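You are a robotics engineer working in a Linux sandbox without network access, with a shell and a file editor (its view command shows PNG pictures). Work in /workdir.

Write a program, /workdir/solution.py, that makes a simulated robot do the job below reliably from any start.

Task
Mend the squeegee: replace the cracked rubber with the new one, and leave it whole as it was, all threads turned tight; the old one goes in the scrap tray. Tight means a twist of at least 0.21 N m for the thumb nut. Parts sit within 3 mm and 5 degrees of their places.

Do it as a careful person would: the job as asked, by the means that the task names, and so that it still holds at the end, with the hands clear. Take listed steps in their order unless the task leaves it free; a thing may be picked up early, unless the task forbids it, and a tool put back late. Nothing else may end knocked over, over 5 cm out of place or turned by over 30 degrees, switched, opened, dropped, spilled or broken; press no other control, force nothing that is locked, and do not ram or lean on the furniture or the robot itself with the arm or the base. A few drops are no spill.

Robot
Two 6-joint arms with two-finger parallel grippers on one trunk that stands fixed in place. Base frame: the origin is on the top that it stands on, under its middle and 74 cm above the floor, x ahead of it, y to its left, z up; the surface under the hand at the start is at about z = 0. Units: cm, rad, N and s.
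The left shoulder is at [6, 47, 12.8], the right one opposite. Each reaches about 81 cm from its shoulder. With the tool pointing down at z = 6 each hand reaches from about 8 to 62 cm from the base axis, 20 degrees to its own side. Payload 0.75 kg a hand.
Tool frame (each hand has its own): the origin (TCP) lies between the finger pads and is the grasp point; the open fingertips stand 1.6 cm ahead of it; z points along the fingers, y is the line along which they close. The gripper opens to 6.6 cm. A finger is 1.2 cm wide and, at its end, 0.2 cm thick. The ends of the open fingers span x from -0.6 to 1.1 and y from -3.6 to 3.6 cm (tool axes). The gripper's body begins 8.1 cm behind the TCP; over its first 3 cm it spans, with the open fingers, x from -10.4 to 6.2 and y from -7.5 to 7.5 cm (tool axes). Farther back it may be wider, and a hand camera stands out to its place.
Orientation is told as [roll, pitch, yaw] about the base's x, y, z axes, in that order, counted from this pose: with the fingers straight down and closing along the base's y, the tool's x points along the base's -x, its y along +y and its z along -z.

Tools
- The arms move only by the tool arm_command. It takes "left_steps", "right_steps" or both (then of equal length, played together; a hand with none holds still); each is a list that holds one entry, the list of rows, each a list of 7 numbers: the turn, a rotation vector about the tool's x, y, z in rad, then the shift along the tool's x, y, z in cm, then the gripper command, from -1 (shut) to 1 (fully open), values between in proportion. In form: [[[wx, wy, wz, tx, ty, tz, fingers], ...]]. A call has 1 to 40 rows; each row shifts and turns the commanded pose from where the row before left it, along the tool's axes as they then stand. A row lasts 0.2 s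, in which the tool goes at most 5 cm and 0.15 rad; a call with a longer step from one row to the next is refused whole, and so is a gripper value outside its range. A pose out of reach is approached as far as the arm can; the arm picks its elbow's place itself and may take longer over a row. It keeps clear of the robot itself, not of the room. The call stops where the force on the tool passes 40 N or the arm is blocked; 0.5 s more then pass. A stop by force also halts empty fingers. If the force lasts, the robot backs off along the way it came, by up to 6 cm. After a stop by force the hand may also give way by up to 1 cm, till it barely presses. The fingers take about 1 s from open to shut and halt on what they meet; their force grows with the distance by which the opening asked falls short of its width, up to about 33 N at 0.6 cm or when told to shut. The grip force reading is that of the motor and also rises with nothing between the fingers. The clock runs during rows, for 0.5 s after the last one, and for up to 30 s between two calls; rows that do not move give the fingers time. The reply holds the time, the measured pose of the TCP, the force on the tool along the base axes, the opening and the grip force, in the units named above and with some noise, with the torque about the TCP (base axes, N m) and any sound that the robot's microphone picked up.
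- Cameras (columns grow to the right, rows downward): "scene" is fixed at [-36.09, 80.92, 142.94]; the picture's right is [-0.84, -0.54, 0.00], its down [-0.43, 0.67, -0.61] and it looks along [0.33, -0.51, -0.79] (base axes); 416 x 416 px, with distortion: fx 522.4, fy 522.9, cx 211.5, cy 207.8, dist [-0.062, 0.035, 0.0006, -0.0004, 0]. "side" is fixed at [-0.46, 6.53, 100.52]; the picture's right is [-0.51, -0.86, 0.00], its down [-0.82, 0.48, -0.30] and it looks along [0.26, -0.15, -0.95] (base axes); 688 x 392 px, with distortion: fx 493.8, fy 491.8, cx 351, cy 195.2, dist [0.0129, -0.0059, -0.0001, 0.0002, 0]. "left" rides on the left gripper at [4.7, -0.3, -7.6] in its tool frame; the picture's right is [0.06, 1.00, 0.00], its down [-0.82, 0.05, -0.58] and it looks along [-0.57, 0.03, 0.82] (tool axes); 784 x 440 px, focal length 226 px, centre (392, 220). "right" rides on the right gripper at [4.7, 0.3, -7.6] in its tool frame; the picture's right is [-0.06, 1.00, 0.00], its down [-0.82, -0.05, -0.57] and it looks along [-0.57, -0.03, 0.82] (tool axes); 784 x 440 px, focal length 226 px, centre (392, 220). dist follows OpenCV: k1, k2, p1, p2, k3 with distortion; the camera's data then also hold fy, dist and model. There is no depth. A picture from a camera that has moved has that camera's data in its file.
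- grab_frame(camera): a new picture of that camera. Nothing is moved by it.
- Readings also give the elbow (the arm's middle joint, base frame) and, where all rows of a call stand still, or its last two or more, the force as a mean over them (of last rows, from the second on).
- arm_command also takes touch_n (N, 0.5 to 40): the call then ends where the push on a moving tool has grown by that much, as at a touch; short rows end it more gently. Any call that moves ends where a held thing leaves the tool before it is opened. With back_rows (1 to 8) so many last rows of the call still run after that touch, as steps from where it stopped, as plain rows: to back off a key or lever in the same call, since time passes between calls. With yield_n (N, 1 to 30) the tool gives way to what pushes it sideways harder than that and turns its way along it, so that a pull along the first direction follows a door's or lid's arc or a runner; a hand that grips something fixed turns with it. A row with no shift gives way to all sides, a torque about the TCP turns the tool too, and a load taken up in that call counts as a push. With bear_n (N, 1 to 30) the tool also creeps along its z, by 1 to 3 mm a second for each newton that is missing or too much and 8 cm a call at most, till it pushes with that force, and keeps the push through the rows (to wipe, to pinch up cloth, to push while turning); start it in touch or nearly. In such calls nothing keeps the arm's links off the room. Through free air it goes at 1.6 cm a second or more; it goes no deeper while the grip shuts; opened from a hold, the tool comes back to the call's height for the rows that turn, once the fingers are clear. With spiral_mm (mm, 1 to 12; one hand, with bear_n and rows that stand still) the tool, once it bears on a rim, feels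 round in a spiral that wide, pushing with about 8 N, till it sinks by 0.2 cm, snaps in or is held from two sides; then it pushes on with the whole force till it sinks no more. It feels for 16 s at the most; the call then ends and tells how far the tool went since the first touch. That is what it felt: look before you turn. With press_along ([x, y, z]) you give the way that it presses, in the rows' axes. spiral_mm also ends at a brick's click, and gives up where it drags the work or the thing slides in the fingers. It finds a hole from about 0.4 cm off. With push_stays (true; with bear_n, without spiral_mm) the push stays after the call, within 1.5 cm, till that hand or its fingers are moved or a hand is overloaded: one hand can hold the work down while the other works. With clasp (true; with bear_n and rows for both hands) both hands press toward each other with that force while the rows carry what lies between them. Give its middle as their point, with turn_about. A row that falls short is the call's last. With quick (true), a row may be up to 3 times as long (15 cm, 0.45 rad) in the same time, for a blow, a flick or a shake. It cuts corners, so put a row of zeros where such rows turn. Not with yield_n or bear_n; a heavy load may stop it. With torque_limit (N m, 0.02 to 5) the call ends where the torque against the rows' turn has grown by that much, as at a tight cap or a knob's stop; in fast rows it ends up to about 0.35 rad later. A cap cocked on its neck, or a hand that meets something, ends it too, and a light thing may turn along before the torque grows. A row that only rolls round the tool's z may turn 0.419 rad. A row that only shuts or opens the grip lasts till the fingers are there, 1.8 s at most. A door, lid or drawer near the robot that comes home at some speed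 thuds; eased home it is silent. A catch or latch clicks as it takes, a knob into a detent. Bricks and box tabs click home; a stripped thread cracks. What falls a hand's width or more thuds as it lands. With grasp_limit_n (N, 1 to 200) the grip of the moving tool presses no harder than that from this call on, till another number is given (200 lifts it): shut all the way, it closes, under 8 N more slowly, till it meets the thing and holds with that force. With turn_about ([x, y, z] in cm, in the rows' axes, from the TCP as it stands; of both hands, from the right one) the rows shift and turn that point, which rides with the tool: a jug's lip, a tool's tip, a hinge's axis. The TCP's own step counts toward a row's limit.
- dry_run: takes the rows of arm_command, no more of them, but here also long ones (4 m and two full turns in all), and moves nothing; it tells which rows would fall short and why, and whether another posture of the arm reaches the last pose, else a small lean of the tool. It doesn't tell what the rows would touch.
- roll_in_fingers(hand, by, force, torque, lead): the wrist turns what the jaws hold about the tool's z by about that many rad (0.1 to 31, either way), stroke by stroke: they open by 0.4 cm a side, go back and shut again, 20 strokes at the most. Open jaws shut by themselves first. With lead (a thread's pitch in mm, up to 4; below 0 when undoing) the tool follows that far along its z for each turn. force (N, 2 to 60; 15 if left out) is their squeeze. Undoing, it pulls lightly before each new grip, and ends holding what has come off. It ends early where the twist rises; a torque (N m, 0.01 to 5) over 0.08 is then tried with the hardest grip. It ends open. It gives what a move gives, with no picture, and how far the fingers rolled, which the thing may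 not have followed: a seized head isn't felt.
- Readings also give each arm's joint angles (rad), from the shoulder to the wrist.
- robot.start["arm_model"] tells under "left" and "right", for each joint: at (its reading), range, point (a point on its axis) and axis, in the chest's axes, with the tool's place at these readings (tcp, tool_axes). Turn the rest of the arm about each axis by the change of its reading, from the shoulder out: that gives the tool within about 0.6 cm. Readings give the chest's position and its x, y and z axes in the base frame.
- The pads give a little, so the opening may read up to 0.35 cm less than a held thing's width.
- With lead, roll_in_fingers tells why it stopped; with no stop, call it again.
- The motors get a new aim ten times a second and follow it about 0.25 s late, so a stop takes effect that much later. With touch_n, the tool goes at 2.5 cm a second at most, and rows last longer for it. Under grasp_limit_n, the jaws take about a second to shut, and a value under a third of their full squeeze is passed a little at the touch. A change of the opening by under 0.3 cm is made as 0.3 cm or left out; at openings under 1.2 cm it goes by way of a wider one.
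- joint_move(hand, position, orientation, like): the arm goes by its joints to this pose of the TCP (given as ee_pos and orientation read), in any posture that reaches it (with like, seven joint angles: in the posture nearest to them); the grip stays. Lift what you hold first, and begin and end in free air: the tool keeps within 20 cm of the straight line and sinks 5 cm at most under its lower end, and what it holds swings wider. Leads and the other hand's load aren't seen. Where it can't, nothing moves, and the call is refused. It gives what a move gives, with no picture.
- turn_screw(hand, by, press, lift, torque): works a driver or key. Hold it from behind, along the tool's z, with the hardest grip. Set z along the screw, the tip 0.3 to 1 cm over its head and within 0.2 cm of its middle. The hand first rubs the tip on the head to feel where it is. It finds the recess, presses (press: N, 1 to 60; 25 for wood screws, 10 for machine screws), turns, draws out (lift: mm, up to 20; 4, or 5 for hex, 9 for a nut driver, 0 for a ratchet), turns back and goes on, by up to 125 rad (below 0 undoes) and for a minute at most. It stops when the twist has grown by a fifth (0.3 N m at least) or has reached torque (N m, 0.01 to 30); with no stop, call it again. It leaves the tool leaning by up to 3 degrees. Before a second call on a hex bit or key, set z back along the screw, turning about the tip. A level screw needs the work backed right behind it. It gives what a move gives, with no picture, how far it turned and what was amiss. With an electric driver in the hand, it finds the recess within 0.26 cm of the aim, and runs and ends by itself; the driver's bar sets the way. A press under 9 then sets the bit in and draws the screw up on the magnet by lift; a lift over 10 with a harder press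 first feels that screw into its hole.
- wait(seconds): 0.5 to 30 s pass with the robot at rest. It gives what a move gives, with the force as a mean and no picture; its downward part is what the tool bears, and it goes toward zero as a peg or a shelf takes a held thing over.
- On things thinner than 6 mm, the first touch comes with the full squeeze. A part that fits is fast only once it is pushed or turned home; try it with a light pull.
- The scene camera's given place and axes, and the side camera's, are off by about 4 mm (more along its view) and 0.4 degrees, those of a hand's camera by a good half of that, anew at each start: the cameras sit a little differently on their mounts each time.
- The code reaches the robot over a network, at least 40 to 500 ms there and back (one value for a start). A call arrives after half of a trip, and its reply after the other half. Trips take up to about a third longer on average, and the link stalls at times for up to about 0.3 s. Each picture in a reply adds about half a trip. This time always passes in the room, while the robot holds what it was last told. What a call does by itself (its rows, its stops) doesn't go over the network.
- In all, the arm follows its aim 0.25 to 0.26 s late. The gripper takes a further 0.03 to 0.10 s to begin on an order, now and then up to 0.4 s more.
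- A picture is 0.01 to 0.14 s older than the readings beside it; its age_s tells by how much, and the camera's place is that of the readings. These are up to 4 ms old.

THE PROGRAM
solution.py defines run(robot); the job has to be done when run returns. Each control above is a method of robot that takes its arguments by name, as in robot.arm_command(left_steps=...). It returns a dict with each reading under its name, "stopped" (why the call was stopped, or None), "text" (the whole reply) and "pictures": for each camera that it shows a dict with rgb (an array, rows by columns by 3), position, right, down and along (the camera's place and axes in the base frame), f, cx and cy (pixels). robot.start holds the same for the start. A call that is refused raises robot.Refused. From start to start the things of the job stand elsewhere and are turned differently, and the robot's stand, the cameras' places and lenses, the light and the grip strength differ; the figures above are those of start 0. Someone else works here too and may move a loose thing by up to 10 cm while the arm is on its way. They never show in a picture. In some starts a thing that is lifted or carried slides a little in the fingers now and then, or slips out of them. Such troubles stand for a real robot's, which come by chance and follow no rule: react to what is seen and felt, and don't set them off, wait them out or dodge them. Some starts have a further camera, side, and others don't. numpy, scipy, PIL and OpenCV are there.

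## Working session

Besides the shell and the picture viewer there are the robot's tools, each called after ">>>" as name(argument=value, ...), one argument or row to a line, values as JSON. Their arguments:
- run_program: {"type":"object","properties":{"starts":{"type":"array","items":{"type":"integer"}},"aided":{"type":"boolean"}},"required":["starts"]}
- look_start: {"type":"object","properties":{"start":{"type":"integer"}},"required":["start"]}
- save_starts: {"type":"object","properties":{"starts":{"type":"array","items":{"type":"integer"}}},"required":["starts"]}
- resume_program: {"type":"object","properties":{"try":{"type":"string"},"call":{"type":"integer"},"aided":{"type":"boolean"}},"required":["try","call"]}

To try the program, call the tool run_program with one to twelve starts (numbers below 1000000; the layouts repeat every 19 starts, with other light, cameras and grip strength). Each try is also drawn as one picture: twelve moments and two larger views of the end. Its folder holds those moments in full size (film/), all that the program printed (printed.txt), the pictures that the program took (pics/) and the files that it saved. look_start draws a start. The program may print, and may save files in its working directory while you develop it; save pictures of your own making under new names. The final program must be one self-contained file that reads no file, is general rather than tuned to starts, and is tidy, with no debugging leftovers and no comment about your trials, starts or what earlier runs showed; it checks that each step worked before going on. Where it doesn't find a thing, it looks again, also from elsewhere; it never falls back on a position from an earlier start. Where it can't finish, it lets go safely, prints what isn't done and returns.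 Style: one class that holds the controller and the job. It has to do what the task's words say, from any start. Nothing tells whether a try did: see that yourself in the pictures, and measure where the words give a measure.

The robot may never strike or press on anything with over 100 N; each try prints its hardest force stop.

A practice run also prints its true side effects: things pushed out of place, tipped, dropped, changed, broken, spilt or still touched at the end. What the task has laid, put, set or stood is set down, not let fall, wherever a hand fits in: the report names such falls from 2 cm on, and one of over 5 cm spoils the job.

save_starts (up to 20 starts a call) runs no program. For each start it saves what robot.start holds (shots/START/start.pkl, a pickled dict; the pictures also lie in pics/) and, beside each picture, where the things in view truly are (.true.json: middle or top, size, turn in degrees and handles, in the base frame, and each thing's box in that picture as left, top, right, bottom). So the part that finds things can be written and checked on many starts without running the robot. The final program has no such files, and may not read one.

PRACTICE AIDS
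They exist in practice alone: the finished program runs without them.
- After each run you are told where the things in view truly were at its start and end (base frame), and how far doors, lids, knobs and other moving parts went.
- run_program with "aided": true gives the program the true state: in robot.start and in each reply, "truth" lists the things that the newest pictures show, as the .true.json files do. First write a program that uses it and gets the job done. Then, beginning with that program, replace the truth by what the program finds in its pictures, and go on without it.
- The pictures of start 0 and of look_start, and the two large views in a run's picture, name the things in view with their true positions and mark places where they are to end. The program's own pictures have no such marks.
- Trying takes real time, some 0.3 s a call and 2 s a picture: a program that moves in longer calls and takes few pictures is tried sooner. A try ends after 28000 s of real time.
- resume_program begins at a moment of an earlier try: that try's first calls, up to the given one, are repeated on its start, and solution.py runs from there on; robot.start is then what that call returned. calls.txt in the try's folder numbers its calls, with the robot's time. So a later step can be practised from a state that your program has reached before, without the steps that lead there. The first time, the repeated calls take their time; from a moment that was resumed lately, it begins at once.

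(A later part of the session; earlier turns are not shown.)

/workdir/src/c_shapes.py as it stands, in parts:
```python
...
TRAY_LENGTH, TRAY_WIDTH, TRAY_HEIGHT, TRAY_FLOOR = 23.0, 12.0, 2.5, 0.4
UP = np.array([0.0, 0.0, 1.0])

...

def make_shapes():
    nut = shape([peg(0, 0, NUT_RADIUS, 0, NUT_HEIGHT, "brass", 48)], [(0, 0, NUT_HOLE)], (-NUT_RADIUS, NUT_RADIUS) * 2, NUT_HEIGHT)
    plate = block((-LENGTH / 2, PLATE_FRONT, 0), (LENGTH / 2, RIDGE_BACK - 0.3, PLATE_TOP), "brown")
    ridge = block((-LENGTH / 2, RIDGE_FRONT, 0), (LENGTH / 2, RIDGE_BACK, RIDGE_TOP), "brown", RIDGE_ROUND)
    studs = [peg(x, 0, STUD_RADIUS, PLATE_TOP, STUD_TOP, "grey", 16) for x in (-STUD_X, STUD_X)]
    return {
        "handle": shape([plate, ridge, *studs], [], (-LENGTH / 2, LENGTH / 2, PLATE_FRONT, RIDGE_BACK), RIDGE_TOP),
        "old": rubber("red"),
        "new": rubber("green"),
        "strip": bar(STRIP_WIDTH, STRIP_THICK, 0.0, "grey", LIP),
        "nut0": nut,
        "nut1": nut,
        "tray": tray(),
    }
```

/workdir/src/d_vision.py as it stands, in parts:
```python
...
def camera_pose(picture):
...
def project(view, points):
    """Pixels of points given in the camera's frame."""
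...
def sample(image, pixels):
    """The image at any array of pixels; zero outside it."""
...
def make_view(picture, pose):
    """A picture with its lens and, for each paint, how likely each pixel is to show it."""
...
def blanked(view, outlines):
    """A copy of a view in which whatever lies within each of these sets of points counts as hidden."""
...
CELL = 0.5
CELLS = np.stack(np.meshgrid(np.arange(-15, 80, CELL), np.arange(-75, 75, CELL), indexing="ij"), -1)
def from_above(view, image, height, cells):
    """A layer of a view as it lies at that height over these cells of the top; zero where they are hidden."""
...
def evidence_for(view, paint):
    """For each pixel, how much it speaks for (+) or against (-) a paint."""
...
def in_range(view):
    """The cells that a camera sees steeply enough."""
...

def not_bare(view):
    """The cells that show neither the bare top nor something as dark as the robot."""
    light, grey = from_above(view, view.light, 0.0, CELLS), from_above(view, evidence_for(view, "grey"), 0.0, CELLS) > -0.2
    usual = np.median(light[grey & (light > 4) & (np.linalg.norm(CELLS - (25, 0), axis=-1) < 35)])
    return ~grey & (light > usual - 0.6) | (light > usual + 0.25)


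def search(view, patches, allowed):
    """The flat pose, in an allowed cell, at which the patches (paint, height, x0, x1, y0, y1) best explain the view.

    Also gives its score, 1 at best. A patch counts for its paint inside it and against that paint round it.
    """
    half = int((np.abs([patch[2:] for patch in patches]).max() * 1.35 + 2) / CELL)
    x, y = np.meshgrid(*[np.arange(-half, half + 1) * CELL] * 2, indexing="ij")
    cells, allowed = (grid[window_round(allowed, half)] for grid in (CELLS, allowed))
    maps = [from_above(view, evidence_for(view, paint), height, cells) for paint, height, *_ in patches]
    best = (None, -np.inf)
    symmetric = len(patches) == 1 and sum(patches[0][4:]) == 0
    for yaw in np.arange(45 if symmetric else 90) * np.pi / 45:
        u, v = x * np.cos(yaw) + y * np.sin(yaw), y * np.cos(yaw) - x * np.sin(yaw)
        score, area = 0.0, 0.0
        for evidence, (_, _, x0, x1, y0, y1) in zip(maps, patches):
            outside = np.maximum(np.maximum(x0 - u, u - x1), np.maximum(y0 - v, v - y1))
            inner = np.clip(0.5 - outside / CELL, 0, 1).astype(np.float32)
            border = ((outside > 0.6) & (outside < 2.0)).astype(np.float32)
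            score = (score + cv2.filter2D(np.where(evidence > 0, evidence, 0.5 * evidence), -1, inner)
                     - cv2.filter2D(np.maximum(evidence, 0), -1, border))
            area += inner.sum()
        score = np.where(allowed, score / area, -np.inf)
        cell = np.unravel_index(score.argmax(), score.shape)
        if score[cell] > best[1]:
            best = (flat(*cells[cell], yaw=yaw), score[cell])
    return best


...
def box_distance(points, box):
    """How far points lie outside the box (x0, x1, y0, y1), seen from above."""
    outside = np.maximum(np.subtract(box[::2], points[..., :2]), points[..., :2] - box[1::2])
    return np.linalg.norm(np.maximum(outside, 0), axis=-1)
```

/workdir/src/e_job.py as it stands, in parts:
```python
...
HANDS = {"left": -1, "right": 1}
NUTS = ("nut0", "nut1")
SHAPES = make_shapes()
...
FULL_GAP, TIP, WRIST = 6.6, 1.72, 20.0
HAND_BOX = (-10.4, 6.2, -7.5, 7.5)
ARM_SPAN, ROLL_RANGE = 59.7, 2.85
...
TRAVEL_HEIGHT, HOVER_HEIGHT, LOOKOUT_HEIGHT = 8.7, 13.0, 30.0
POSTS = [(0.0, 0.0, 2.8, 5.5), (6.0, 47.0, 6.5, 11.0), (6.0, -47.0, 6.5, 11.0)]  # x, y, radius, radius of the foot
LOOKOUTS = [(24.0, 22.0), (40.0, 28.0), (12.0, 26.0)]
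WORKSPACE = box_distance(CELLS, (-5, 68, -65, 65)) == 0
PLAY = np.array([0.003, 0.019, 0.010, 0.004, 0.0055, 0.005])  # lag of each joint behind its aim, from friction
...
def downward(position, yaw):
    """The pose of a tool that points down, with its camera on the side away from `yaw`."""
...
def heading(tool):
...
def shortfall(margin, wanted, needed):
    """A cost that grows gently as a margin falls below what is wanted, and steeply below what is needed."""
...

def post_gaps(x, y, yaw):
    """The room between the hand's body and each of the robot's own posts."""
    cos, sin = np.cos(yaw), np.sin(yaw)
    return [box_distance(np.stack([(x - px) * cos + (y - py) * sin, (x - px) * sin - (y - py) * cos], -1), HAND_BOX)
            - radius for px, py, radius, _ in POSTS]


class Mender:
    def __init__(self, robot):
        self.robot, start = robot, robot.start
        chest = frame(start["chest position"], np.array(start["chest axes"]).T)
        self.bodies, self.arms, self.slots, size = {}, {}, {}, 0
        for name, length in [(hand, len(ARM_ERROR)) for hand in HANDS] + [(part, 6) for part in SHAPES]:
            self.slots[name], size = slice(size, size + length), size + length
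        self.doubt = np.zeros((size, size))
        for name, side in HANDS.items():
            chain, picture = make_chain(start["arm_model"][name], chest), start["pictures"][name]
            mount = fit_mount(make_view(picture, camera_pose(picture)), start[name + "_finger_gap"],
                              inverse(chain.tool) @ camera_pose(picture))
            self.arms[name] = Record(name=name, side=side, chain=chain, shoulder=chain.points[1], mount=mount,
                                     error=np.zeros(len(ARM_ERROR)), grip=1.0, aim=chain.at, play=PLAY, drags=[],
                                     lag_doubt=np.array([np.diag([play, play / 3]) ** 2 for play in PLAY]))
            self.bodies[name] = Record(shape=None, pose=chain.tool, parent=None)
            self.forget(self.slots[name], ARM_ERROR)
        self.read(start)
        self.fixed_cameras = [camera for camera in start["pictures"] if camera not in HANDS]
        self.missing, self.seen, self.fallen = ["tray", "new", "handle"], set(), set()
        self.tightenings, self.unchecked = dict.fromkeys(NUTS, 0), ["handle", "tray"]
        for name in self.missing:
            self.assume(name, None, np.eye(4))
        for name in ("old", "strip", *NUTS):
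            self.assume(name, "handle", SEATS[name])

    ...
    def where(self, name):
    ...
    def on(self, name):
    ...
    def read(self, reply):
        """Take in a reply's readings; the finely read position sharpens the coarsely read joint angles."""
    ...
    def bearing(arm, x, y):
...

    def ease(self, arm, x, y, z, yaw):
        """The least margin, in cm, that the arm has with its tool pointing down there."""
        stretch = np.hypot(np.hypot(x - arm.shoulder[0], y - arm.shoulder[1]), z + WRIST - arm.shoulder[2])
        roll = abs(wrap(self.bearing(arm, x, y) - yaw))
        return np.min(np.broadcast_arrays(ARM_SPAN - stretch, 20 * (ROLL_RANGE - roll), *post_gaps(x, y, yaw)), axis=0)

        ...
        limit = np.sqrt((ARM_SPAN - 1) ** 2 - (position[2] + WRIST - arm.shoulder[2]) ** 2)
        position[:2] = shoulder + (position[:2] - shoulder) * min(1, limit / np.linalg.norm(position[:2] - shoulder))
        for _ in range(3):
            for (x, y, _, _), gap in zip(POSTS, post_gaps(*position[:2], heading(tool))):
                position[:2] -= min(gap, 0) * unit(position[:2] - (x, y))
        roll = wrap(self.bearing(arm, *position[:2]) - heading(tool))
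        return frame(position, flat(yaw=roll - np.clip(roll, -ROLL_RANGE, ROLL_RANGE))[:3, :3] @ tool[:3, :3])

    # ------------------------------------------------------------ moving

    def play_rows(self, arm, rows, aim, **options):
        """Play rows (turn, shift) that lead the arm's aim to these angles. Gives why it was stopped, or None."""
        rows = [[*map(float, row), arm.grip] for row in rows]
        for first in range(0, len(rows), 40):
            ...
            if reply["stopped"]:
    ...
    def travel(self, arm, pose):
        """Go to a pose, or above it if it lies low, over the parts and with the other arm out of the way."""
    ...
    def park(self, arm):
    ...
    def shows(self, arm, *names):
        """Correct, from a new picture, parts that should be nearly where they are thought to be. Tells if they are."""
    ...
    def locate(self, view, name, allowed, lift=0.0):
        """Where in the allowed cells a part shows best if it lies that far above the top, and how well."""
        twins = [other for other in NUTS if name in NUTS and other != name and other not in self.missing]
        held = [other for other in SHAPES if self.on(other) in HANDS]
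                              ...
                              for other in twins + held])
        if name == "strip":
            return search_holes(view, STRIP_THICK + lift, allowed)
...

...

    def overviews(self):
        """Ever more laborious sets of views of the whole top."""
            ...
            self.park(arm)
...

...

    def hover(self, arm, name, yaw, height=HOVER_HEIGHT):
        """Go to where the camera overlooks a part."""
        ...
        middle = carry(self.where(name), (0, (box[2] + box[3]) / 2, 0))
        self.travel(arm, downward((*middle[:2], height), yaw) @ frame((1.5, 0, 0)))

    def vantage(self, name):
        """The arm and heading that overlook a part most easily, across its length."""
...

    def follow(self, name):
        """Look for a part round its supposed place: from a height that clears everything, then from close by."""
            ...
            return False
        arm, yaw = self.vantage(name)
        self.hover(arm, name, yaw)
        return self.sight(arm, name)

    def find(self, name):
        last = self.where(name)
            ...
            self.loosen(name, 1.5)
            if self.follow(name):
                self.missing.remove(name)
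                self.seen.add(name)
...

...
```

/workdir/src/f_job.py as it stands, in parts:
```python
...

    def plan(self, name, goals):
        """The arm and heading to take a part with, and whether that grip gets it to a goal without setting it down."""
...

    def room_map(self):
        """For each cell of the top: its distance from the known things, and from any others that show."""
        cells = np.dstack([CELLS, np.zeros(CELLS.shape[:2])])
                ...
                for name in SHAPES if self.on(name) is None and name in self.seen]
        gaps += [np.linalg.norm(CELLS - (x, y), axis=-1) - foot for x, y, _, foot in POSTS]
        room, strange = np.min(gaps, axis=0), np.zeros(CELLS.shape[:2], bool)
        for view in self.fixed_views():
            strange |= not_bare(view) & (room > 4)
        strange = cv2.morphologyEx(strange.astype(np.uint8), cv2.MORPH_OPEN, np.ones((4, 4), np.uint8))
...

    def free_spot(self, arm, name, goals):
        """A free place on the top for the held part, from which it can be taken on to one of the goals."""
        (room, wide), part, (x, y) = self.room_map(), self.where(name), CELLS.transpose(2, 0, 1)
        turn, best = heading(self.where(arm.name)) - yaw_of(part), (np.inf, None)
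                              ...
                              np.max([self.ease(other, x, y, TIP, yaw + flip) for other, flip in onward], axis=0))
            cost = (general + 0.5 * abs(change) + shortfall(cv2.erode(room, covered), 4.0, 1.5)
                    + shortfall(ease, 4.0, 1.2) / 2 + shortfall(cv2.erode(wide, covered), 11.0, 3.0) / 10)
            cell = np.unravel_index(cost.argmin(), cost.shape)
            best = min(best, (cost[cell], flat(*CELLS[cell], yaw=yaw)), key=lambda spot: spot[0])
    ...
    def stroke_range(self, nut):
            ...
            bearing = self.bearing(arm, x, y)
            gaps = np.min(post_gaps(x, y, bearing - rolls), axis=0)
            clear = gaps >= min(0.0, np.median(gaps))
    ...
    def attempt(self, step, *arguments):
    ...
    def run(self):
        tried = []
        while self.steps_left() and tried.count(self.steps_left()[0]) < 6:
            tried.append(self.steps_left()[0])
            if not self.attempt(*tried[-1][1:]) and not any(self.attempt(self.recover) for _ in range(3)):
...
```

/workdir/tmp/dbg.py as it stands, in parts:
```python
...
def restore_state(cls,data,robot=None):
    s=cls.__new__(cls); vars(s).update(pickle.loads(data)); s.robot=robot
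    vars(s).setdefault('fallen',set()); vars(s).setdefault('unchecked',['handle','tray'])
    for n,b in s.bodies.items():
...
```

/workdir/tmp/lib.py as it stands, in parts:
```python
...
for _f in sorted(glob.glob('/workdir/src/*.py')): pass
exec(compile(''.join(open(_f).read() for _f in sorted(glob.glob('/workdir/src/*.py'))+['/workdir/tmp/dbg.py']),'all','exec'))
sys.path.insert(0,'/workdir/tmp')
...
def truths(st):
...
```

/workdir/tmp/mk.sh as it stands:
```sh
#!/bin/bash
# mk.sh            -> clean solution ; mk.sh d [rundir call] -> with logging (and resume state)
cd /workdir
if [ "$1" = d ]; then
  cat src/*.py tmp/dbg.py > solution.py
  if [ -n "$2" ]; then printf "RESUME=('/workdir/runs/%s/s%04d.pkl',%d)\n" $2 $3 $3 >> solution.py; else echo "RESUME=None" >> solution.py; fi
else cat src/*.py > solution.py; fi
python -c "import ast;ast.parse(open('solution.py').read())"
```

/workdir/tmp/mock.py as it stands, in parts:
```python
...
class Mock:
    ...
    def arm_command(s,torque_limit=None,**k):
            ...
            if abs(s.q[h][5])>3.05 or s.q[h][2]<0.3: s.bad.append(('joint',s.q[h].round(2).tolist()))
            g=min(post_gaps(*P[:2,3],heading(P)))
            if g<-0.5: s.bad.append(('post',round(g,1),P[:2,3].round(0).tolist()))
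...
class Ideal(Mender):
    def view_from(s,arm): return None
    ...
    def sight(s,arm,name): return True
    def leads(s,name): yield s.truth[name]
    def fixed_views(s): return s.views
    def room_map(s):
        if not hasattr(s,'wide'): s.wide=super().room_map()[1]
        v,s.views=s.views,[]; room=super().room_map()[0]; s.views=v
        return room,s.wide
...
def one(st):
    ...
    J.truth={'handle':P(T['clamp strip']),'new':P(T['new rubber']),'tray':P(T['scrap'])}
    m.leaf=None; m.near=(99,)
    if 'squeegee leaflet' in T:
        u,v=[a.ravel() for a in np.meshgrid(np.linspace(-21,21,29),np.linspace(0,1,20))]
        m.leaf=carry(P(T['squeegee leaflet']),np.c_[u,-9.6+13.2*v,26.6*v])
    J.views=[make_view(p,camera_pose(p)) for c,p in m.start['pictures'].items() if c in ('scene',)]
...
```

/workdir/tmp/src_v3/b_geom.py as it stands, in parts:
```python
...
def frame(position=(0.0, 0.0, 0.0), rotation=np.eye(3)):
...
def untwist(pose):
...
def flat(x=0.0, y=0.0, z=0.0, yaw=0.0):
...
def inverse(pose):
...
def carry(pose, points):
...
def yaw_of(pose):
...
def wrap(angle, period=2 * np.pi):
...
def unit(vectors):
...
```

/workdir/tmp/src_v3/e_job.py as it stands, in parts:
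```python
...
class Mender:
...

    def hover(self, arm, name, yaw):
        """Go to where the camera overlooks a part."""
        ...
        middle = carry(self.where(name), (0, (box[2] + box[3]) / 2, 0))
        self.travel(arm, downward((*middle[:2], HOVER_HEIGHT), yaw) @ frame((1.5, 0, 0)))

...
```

View /workdir/tmp/m1.png

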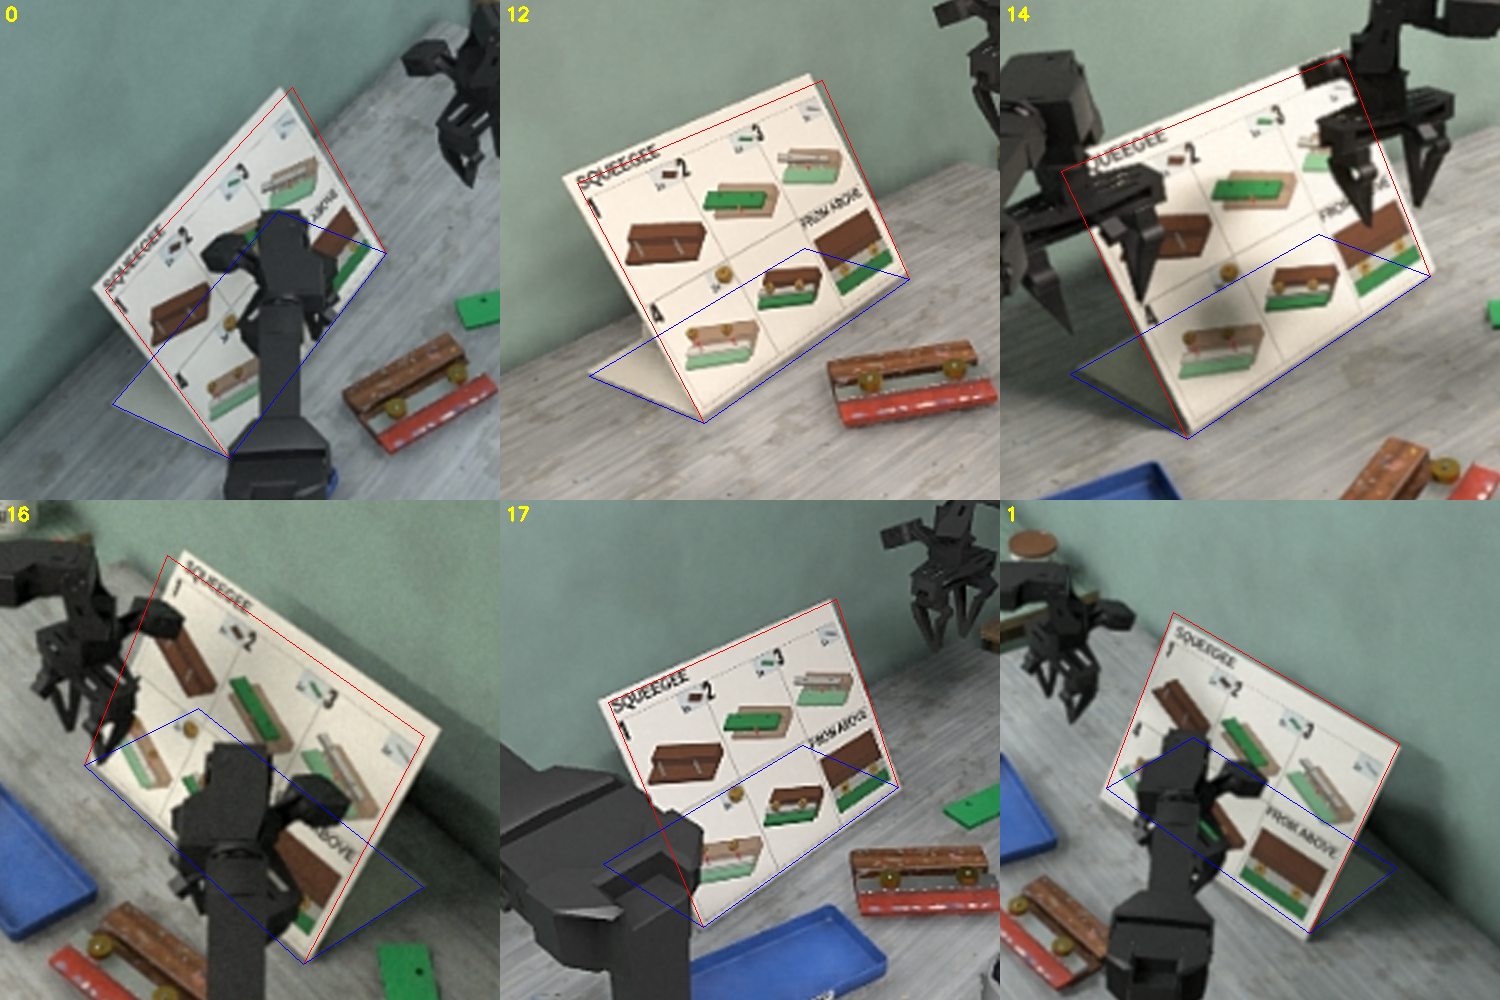

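```bash
cd /workdir && python - <<'E'
def sub(s,a,b,new):
    i=s.index(a); j=s.index(b,i) if b else len(s)
    return s[:i]+new+s[j:]
def rep(s,a,b):
    assert s.count(a)==1,(a,s.count(a))
    return s.replace(a,b)
p='src/c_shapes.py'; s=open(p).read()
s=rep(s,"UP = np.array","BOARD_WIDTH, BOARD_DEPTH, BOARD_HEIGHT, BOARD_LEAN = 42.0, 19.3, 26.5, 15.0\nUP = np.array")
s=rep(s,"def make_shapes():",'''def board_rim(inset, count=9):
    """Points round the leaflet's leaning board, that far inside its edge; its frame lies under its front edge."""
    steps, ends = np.meshgrid(np.linspace(-1, 1, count), (-1.0, 1.0))
    slope = np.array([0.0, BOARD_LEAN, BOARD_HEIGHT]) / 2
    across, up = np.r_[steps, ends].reshape(-1, 1), np.r_[ends, steps].reshape(-1, 1)
    return across * (BOARD_WIDTH / 2 - inset, 0, 0) + slope + up * (slope - inset * unit(slope))


def make_shapes():''')
open(p,'w').write(s)
p='src/d_vision.py'; s=open(p).read()
s=sub(s,"def not_bare(view):","def search(view",'''def usual_light(view):
    """How bright the bare top is."""
    light, grey = (from_above(view, layer, 0.0, CELLS) for layer in (view.light, evidence_for(view, "grey")))
    return np.median(light[(grey > 0) & (light > 4) & (np.linalg.norm(CELLS - (25, 0), axis=-1) < 35)])


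def not_bare(view):
    """The cells that show neither the bare top nor something as dark as the robot."""
    light, grey = (from_above(view, layer, 0.0, CELLS) for layer in (view.light, evidence_for(view, "grey")))
    return (grey < -0.2) & (light > usual_light(view) - 0.6)


def search_board(views):
    """The pose at which the rim of the leaflet's board is brighter than what lies round it, and its score."""
    layers = [(view, cv2.dilate(view.light, np.ones((3, 3), np.uint8)), usual_light(view)) for view in views]
    best = (np.array([48.0, 0.0, -np.pi / 2]), 0.0)
    for span, step, inset in (((24, 42, 0.7), (1.5, 1.5, 0.07), 1.6), ((3, 3, 0.1), (0.5, 0.5, 0.02), 0.8)):
        xs, ys, yaws = (np.arange(mid - far, mid + far + 0.01, near) for mid, far, near in zip(best[0], span, step))
        places, best = np.stack(np.meshgrid(xs, ys, [0.0]), -1).reshape(-1, 1, 3), (best[0], 0.0)
        for yaw in yaws:
            score = 0.0
            for view, paper, usual in layers:
                inside, outside = (sample(image, project(view, carry(inverse(view.pose), places + carry(flat(yaw=yaw), rim))))
                                   for image, rim in ((paper, board_rim(inset)), (view.light, board_rim(-inset))))
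                score = score + np.clip(inside - np.maximum(outside, usual - 0.1), 0, 0.25).mean(1) * 4 / len(views)
            if score.max() > best[1]:
                best = (np.r_[places[score.argmax(), 0, :2], yaw], score.max())
    return flat(*best[0][:2], yaw=best[0][2]), best[1]


''')
s=sub(s,'''    """How far points lie outside the box''',None,'''    """How far points lie outside (+) or inside (-) the box (x0, x1, y0, y1), seen from above."""
    x, y = (np.maximum(box[2 * i] - points[..., i], points[..., i] - box[2 * i + 1]) for i in (0, 1))
    return np.hypot(np.maximum(x, 0), np.maximum(y, 0)) + np.minimum(np.maximum(x, y), 0)
''')
open(p,'w').write(s)
p='src/e_job.py'; s=open(p).read()
s=rep(s,"(-5, 68, -65, 65)) == 0","(-5, 68, -65, 65)) < 0")
open(p,'w').write(s)
E
cat > tmp/t16.py <<'E'
exec(open('/workdir/tmp/lib.py').read())
for st in range(19):
    S=pickle.load(open(f'/workdir/shots/{st}/start.pkl','rb')); T=truths(st); t=T.get('squeegee leaflet')
    P=t and flat(*t['centre'][:2],0,np.radians(t['yaw']))@flat(0,-9.65)
    V={c:make_view(p,camera_pose(p)) for c,p in S['pictures'].items() if c not in HANDS}
    o=[]
    for cams in (['scene'],list(V)):
        t0=time.time(); g,sc=search_board([V[c] for c in cams]); d=untwist(inverse(P)@g) if t else untwist(g)
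        o.append(f'{len(cams)}: {sc:.2f} {d[0]:.1f} {d[1]:.1f} {np.degrees(d[5]):.0f}')
    print(st,'  |  '.join(o),'' if t else 'abs',round(time.time()-t0,1))
E
OMP_NUM_THREADS=1 python tmp/t16.py
```

```text
0 1: 0.91 -0.3 0.3 -2  |  2: 0.78 0.2 0.8 -1  0.3
1 1: 0.91 0.2 -1.6 0  |  2: 0.88 0.4 -0.7 0  0.3
2 1: 0.61 -1.4 1.1 1  |  2: 0.67 -0.3 0.2 1  0.3
3 1: 0.71 44.0 -7.0 -92  |  2: 0.85 44.0 -9.0 -89 abs 0.3
4 1: 0.88 0.6 -0.2 1  |  2: 0.71 0.6 -0.2 1  0.3
5 1: 0.82 51.5 -3.5 -87  |  2: 0.90 50.0 -3.5 -92 abs 0.3
6 1: 0.72 0.3 -1.0 0  |  2: 0.81 -0.6 -0.3 -1  0.3
7 1: 0.69 -0.4 -1.1 1  |  2: 0.67 -0.9 -0.1 0  0.3
8 1: 0.79 -0.1 0.8 -2  |  2: 0.67 -0.1 0.8 -1  0.3
9 1: 0.71 -1.0 0.4 -0  |  2: 0.82 -1.0 0.4 -0  0.3
10 1: 0.78 50.0 1.5 -84  |  2: 0.87 49.5 0.5 -85 abs 0.3
11 1: 0.67 -0.8 1.0 -0  |  2: 0.60 0.6 0.2 1  0.3
12 1: 1.00 1.0 1.8 -1  |  2: 0.83 0.4 0.9 0  0.3
13 1: 1.00 -0.5 0.7 -2  |  2: 0.93 -0.4 0.2 -1  0.3
14 1: 0.79 0.7 -0.0 -1  |  2: 0.83 0.2 -0.4 -1  0.3
15 1: 0.86 0.4 0.3 -2  |  2: 0.87 0.4 0.3 -3  0.3
16 1: 0.81 0.1 1.1 1  |  2: 0.82 -0.4 0.7 0  0.3
17 1: 0.93 0.5 0.1 -0  |  2: 0.96 0.0 -0.4 -2  0.3
18 1: 0.75 1.2 0.5 -0  |  2: 0.83 0.2 0.4 -0  0.3
```

```bash
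cd /workdir && python - <<'E'
def sub(s,a,b,new):
    i=s.index(a); j=s.index(b,i) if b else len(s)
    return s[:i]+new+s[j:]
def rep(s,a,b):
    assert s.count(a)==1,(a,s.count(a))
    return s.replace(a,b)
p='src/e_job.py'; s=open(p).read()
s=sub(s,"def post_gaps(x, y, yaw):","class Mender:",'''def seen_from(x, y, yaw, point):
    """A point of the top in the frames that lie at x, y and are turned by yaw."""
    cos, sin = np.cos(yaw), np.sin(yaw)
    return np.stack([(point[0] - x) * cos + (point[1] - y) * sin, (point[1] - y) * cos - (point[0] - x) * sin], -1)


def board_gap(board, x, y, z, yaw):
    """The room between the hand's body and the leaflet's board at the body's height."""
    front = BOARD_LEAN * min((z + HAND_HEIGHT) / BOARD_HEIGHT, 1.0)
    box = (-BOARD_WIDTH / 2, BOARD_WIDTH / 2, front, BOARD_LEAN + 1)
    cos, sin = np.cos(yaw), np.sin(yaw)
    gaps = [box_distance(seen_from(*board[:2, 3], yaw_of(board), (x + u * cos - v * sin, y + u * sin + v * cos)), box)
            for u in HAND_BOX[:2] for v in HAND_BOX[2:]]
    gaps += [box_distance(seen_from(x, y, yaw, carry(board, (u, v, 0))), HAND_BOX) for u in box[:2] for v in box[2:]]
    return np.min(gaps, axis=0) + 10 * max(z - TIP - BOARD_HEIGHT, 0)


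''')
s=rep(s,"HAND_BOX = (-10.4, 6.2, -7.5, 7.5)","HAND_BOX, HAND_HEIGHT = (-6.2, 10.4, -7.5, 7.5), 8.1  # the hand's body over the tool, x along its heading")
s=rep(s,'''        self.missing, self.seen, self.fallen =''','''        self.board = None
        self.missing, self.seen, self.fallen =''')
s=sub(s,"    def ease(self, arm, x, y, z, yaw):","    # ------------------------------------------------------------ moving",'''    def clearance(self, x, y, z, yaw):
        """The room that the hand's body has from the robot's own posts and, with a margin, from the leaflet."""
        gaps = [box_distance(seen_from(x, y, yaw, post), HAND_BOX) - post[2] for post in POSTS]
        if self.board is not None:
            gaps.append(board_gap(self.board, x, y, z, yaw) - 1.0)
        return np.min(gaps, axis=0)

    def ease(self, arm, x, y, z, yaw):
        """The least margin, in cm, that the arm has with its tool pointing down there."""
        stretch = np.hypot(np.hypot(x - arm.shoulder[0], y - arm.shoulder[1]), z + WRIST - arm.shoulder[2])
        roll = abs(wrap(self.bearing(arm, x, y) - yaw))
        return np.minimum(np.minimum(ARM_SPAN - stretch, 20 * (ROLL_RANGE - roll)), self.clearance(x, y, z, yaw))

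    def ease_at(self, arm, tool):
        return self.ease(arm, *tool[:3, 3], heading(tool))

    def near(self, arm, tool):
        """The pose nearest to this one that is within the arm's reach and clear of the posts and the leaflet."""
        place, z, shoulder = tool[:2, 3], tool[2, 3], arm.shoulder[:2]
        limit = np.sqrt((ARM_SPAN - 1) ** 2 - (z + WRIST - arm.shoulder[2]) ** 2)
        for _ in range(4):
            gaps = self.clearance(*(place + [(0, 0), (0.1, 0), (0, 0.1)]).T, z, heading(tool))
            place = place - min(gaps[0], 0) * unit(gaps[1:] - gaps[0])
            place = shoulder + (place - shoulder) * min(1, limit / np.linalg.norm(place - shoulder))
        roll = wrap(self.bearing(arm, *place) - heading(tool))
        return frame((*place, z), flat(yaw=roll - np.clip(roll, -ROLL_RANGE, ROLL_RANGE))[:3, :3] @ tool[:3, :3])

''')
s=sub(s,'''        twins = [other for other in NUTS''','''        if name == "strip":''','''        others = [carry(self.where(other), SHAPES[other].edges["point"]) for other in SHAPES if self.on(other) in HANDS]
        others += [carry(self.where(twin), SHAPES[twin].edges["point"] * (2, 2, 1)) for twin in NUTS
                   if name in NUTS and twin != name and twin not in self.missing]
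        view = blanked(view, others + ([] if self.board is None else [carry(self.board, board_rim(1.0))]))
''')
s=sub(s,"    def overviews(self):","    def hover(",'''    def survey(self):
        """Clear the fixed cameras' view, and find the leaflet, which the hands must not touch."""
        for arm in self.arms.values():
            self.park(arm)
        views = self.fixed_views()
        board, score = search_board(views)
        if score > 0.35:
            self.board = board
        return views

    def overviews(self, places):
        """Ever more laborious sets of views of the top, at last from high over each of these places."""
        yield self.fixed_views()
        yield self.survey()
        for place in places:
            arm = min(self.arms.values(), key=lambda arm: np.linalg.norm(place - arm.shoulder[:2]))
            self.travel(arm, downward((*place, LOOKOUT_HEIGHT), self.bearing(arm, *place)))
            yield [self.view_from(arm)]

    def leads(self, name):
        """Places where a part may lie: where it was last, then where it shows in ever new views."""
        last = [self.where(name)] * (name in self.seen)
        yield from last
        for views in self.overviews([pose[:2, 3] for pose in last] + LOOKOUTS):
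            found = [self.locate(view, name, WORKSPACE & in_range(view)) for view in views]
            guess, score = max(found, key=lambda result: result[1])
            if score > 0.35:
                yield guess

''')
s=rep(s,"LOOKOUTS = [(24.0, 22.0), (40.0, 28.0), (12.0, 26.0)]","LOOKOUTS = [(x, side * y) for x, y in ((22.0, 16.0), (42.0, 26.0), (12.0, 26.0)) for side in (1, -1)]")
s=rep(s,"def hover(self, arm, name, yaw, height=HOVER_HEIGHT):","def hover(self, arm, name, yaw):")
s=rep(s,"downward((*middle[:2], height), yaw)","downward((*middle[:2], HOVER_HEIGHT), yaw)")
s=sub(s,"    def follow(self, name):","    def find(self, name):","")
s=rep(s,'''            if self.follow(name):
''','''            arm, yaw = self.vantage(name)
            self.hover(arm, name, yaw)
            if self.sight(arm, name):
''')
open(p,'w').write(s)
p='src/f_job.py'; s=open(p).read()
s=rep(s,"gaps = np.min(post_gaps(x, y, bearing - rolls), axis=0)","gaps = self.clearance(x, y, z + TIP, bearing - rolls)")
s=rep(s,"for x, y, _, foot in POSTS]\n",'''for x, y, _, foot in POSTS]
        if self.board is not None:
            gaps.append(box_distance(carry(inverse(self.board), cells), (-BOARD_WIDTH / 2, BOARD_WIDTH / 2, 0, BOARD_DEPTH)) - 1.0)
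''')
s=sub(s,"        room, strange = np.min(gaps","    def free_spot(",'''        room = np.min(gaps, axis=0)
        strange = np.any([not_bare(view) for view in self.fixed_views()], axis=0) & (room > 4)
        strange = cv2.morphologyEx(strange.astype(np.uint8), cv2.MORPH_OPEN, np.ones((4, 4), np.uint8))
        return np.minimum(room, cv2.distanceTransform(1 - strange, cv2.DIST_L2, 5) * CELL).astype(np.float32)

''')
s=rep(s,"its distance from the known things, and from any others that show.","its distance from the known things and from any others that show.")
s=rep(s,"(room, wide), part, (x, y) =","room, part, (x, y) =")
s=rep(s,'''            cost = (general + 0.5 * abs(change) + shortfall(cv2.erode(room, covered), 4.0, 1.5)
                    + shortfall(ease, 4.0, 1.2) / 2 + shortfall(cv2.erode(wide, covered), 11.0, 3.0) / 10)
''','''            cost = general + 0.5 * abs(change) + shortfall(cv2.erode(room, covered), 4.0, 1.5) + shortfall(ease, 4.0, 1.2) / 2
''')
s=rep(s,'''        tried = []
''','''        tried = []
        self.attempt(self.survey)
''')
open(p,'w').write(s)
p='tmp/mock.py'; s=open(p).read()
s=rep(s,"g=min(post_gaps(*P[:2,3],heading(P)))","g=min(box_distance(seen_from(*P[:2,3],heading(P),q),HAND_BOX)-q[2] for q in POSTS)")
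s=sub(s,"    def room_map(s):","    def plan(s","    def room_map(s):\n        s.wide=super().room_map(); return s.wide\n")
s=rep(s,"-9.6+13.2*v,26.6*v","-9.6+15*v,26.6*v")
s=rep(s,"    m.leaf=None;","    if st in (3,5,10): T['squeegee leaflet']={3:dict(centre=[53.6,-8.6],yaw=-90),5:dict(centre=[59.8,-3.5],yaw=-90),10:dict(centre=[59.2,1.5],yaw=-85)}[st]\n    m.leaf=None;")
s=rep(s,"    def leads(s,name):","    def shows(s,arm,*n): return True\n    def leads(s,name):")
open(p,'w').write(s)
p='tmp/dbg.py'; s=open(p).read()
s=s.replace("vars(s).setdefault('fallen',set());","vars(s).setdefault('fallen',set()); vars(s).setdefault('board',None);")
open(p,'w').write(s)
E
time OMP_NUM_THREADS=1 python tmp/mock.py 2>&1 | grep -v "is mended" | sed 's/np.float64//g; s/\[-2.9,2.9\]//g' | cut -c1-330
```

```text
0 t 811 calls 370 nut0:r nut1:r strip:r old:l new:r strip:r nut0:r nut0:r nut1:r nut1:r nut0:r nut1:r [] 0 LEAF ((1.6), 'right', [38.0, -12.0, 1.0], -162, ['nut0:r'])
3 t 859 calls 387 nut0:r nut1:r strip:r old:r* old:l new:r strip:r nut0:r nut0:r nut1:r nut1:r nut0:r nut1:r [] 0 LEAF ((5.6), 'right', [30.0, -7.0, 1.0], 16, ['new:r'])
1 t 806 calls 371 nut0:l nut1:l strip:l old:l new:r strip:l nut0:l nut0:l nut1:l nut1:l nut0:l nut1:l [] 0 LEAF ((8.1), 'left', [35.0, 7.0, 3.0], 92, ['nut1:l'])
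4 t 862 calls 379 nut0:l nut1:r strip:l old:l new:r strip:l nut0:l nut0:l nut1:r nut1:r nut0:l nut1:r [] 0 LEAF ((5.0), 'right', [35.0, -2.0, 3.0], 39, ['nut1:r'])
2 t 837 calls 387 nut0:r nut1:r strip:r old:r* old:l new:r strip:r nut0:r nut0:r nut1:r nut1:r nut0:r nut1:r [] 0 LEAF ((4.6), 'right', [41.0, -2.0, 3.0], -42, ['nut1:r'])
5 t 824 calls 370 nut0:r nut1:r strip:r old:r new:r strip:r nut0:r nut0:r nut1:r nut1:r nut0:r nut1:r [] 0 LEAF ((12.0), 'right', [32.0, -25.0, 1.0], 133, ['new:r'])
6 t 875 calls 414 nut0:r[-1.1,2.9] nut1:r strip:l old:l new:r strip:l nut0:r nut0:r[-1.1,2.9] nut1:r nut1:r nut0:r[-1.1,2.9] nut1:r [] 0 LEAF ((4.4), 'left', [31.0, 9.0, 3.0], -77, ['strip:l'])
9 t 807 calls 370 nut0:r nut1:r strip:r old:l new:r strip:r nut0:r nut0:r nut1:r nut1:r nut0:r nut1:r [] 0 LEAF ((7.2), 'right', [40.0, -5.0, 3.0], -51, ['new:r'])
7 t 994 calls 505 nut0:l[-2.9,0.6] nut1:r[-0.1,2.9] strip:r old:l new:r strip:r nut0:l nut0:l[-2.9,0.6] nut1:r nut1:r[-0.1,2.9] nut0:r[-0.9,2.9] nut1:r[-0.1,2.9] [] 0 LEAF ((4.0), 'right', [31.0, -10.0, 3.0], 94, ['strip:r'])
10 t 866 calls 412 nut0:r nut1:r[-2.1,2.1] strip:r old:r* old:l new:r strip:r nut0:r nut0:r nut1:r nut1:r[-2.1,2.1] nut0:r nut1:r[-2.1,2.1] [] 0 LEAF ((6.8), 'right', [50.0, -36.0, 9.0], 16, ['new:r'])
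8 t 798 calls 370 nut0:r nut1:r strip:r old:l new:l strip:r nut0:r nut0:r nut1:r nut1:r nut0:r nut1:r [] 0 LEAF ((2.7), 'left', [42.0, 5.0, 1.0], -56, ['new:l'])
11 t 811 calls 370 nut0:l nut1:l strip:l old:l new:r strip:l nut0:l nut0:l nut1:l nut1:l nut0:l nut1:l [] 0 LEAF ((1.3), 'left', [30.0, 13.0, 2.0], 86, ['nut1:l'])
12 t 830 calls 384 nut0:r nut1:r strip:r old:r* old:l new:r strip:r nut0:r nut0:r nut1:r nut1:r nut0:r nut1:r [] 0 LEAF ((2.7), 'right', [42.0, -28.0, 1.0], 55, ['strip:r'])
15 t 822 calls 384 nut0:l nut1:l strip:l old:l new:r* new:l strip:l nut0:l nut0:l nut1:l nut1:l nut0:l nut1:l [('joint', [0.98, 0.83, 0.28, 0.0, 2.04, 0.98])] 1 LEAF ((2.5), 'left', [36.0, 18.0, 2.0], 107, ['nut0:l'])
13 t 832 calls 384 nut0:r nut1:r strip:r old:r* old:l new:r strip:r nut0:r nut0:r nut1:r nut1:r nut0:r nut1:r [] 0 LEAF ((2.8), 'right', [38.0, -18.0, 2.0], 81, ['strip:r'])
16 t 865 calls 380 nut0:l nut1:r strip:l old:l new:r strip:l nut0:l nut0:l nut1:r nut1:r nut0:l nut1:r [] 0 LEAF ((1.1), 'left', [42.0, 15.0, 2.0], 104, ['nut0:l'])
14 t 959 calls 489 nut0:l[-2.9,0.1] nut1:l[-2.9,1.1] strip:l old:l new:r strip:l nut0:l nut0:l[-2.9,0.1] nut1:l nut1:l[-2.9,1.1] nut0:l[-2.9,0.1] nut1:l[-2.9,1.1] [] 0 LEAF ((8.7), 'left', [36.0, 21.0, 22.0], 0, [])
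17 t 804 calls 370 nut0:r nut1:r strip:r old:l new:r strip:r nut0:r nut0:r nut1:r nut1:r nut0:r nut1:r [] 0 LEAF ((2.5), 'right', [28.0, -18.0, 1.0], -158, ['nut0:r'])
18 t 827 calls 384 nut0:r nut1:r strip:r old:r* old:l new:r strip:r nut0:r nut0:r nut1:r nut1:r nut0:r nut1:r [] 0 LEAF ((2.8), 'right', [34.0, -35.0, 13.0], 21, [])
real	0m56.279s
user	1m45.420s
sys	0m0.382s
```

```bash
cd /workdir && sed -i 's/gaps.append(board_gap(self.board, x, y, z, yaw) - 1.0)/gaps.append(board_gap(self.board, x, y, z, yaw) - 2.0)/' src/e_job.py && sed -i 's/BOARD_WIDTH \/ 2, 0, BOARD_DEPTH)) - 1.0)/BOARD_WIDTH \/ 2, 0, BOARD_DEPTH)) - 4.0)/' src/f_job.py && OMP_NUM_THREADS=1 python tmp/mock.py 2>&1 | grep -v "is mended" | sed 's/np.float64//g; s/\[-2.9,2.9\]//g; s/nut0:. nut0:.* nut1:. \[\] 0//' | cut -c1-230; tmp/mk.sh d
```

```text
0 t 811 calls 370 nut0:r nut1:r strip:r old:l new:r strip:r  LEAF ((3.7), 'right', [36.0, -16.0, 1.0], 168, ['nut0:r'])
3 t 859 calls 387 nut0:r nut1:r strip:r old:r* old:l new:r strip:r  LEAF ((5.6), 'right', [30.0, -7.0, 1.0], 16, ['new:r'])
1 t 806 calls 371 nut0:l nut1:l strip:l old:l new:r strip:l  LEAF ((8.1), 'left', [35.0, 7.0, 3.0], 92, ['nut1:l'])
4 t 862 calls 379 nut0:l nut1:r strip:l old:l new:r strip:l  LEAF ((5.0), 'right', [35.0, -2.0, 3.0], 39, ['nut1:r'])
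2 t 837 calls 387 nut0:r nut1:r strip:r old:r* old:l new:r strip:r  LEAF ((4.6), 'right', [41.0, -2.0, 3.0], -42, ['nut1:r'])
5 t 824 calls 370 nut0:r nut1:r strip:r old:r new:r strip:r  LEAF ((12.0), 'right', [32.0, -25.0, 1.0], 133, ['new:r'])
6 t 875 calls 414 nut0:r[-1.1,2.9] nut1:r strip:l old:l new:r strip:l  LEAF ((5.3), 'left', [30.0, 10.0, 3.0], -77, ['strip:l'])
9 t 807 calls 370 nut0:r nut1:r strip:r old:l new:r strip:r  LEAF ((7.2), 'right', [40.0, -5.0, 3.0], -51, ['new:r'])
7 t 1007 calls 505 nut0:l[-2.9,0.6] nut1:r[-0.1,2.9] strip:r old:l new:r strip:r nut0:l nut0:l[-2.9,0.6] nut1:r nut1:r[-0.1,2.9] nut0:r[-0.9,2.9] nut1:r[-0.1,2.9] [] 0 LEAF ((4.5), 'right', [30.0, -12.0, 3.0], 94, ['strip:r'])
10 t 866 calls 412 nut0:r nut1:r[-2.1,2.1] strip:r old:r* old:l new:r strip:r nut0:r nut0:r nut1:r nut1:r[-2.1,2.1] nut0:r nut1:r[-2.1,2.1] [] 0 LEAF ((6.8), 'right', [50.0, -36.0, 9.0], 16, ['new:r'])
8 t 798 calls 370 nut0:r nut1:r strip:r old:l new:l strip:r  LEAF ((2.7), 'left', [42.0, 5.0, 1.0], -56, ['new:l'])
11 t 799 calls 370 nut0:l nut1:l strip:l old:l new:r strip:l  LEAF ((2.8), 'left', [29.0, 13.0, 2.0], 86, ['nut1:l'])
12 t 830 calls 384 nut0:r nut1:r strip:r old:r* old:l new:r strip:r  LEAF ((5.3), 'right', [40.0, -31.0, 1.0], 55, ['strip:r'])
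15 t 831 calls 385 nut0:l nut1:l strip:l old:l new:r* new:l strip:l nut0:l nut0:l nut1:l nut1:l nut0:l nut1:l [('joint', [0.98, 0.83, 0.28, 0.0, 2.04, 0.98])] 1 LEAF ((4.1), 'left', [36.0, 20.0, 3.0], 107, ['nut0:l'])
13 t 832 calls 384 nut0:r nut1:r strip:r old:r* old:l new:r strip:r  LEAF ((3.4), 'right', [39.0, -12.0, 2.0], 81, ['strip:r'])
16 t 857 calls 379 nut0:l nut1:r strip:l old:l new:r strip:l  LEAF ((3.0), 'right', [51.0, -15.0, 9.0], -118, ['new:r'])
14 t 959 calls 489 nut0:l[-2.9,0.1] nut1:l[-2.9,1.1] strip:l old:l new:r strip:l nut0:l nut0:l[-2.9,0.1] nut1:l nut1:l[-2.9,1.1] nut0:l[-2.9,0.1] nut1:l[-2.9,1.1] [] 0 LEAF ((8.7), 'left', [36.0, 21.0, 22.0], 0, [])
17 t 804 calls 370 nut0:r nut1:r strip:r old:l new:r strip:r  LEAF ((3.8), 'right', [26.0, -19.0, 1.0], -158, ['nut0:r'])
18 t 828 calls 384 nut0:r nut1:r strip:r old:r* old:l new:r strip:r  LEAF ((2.8), 'right', [34.0, -35.0, 13.0], 21, [])
```

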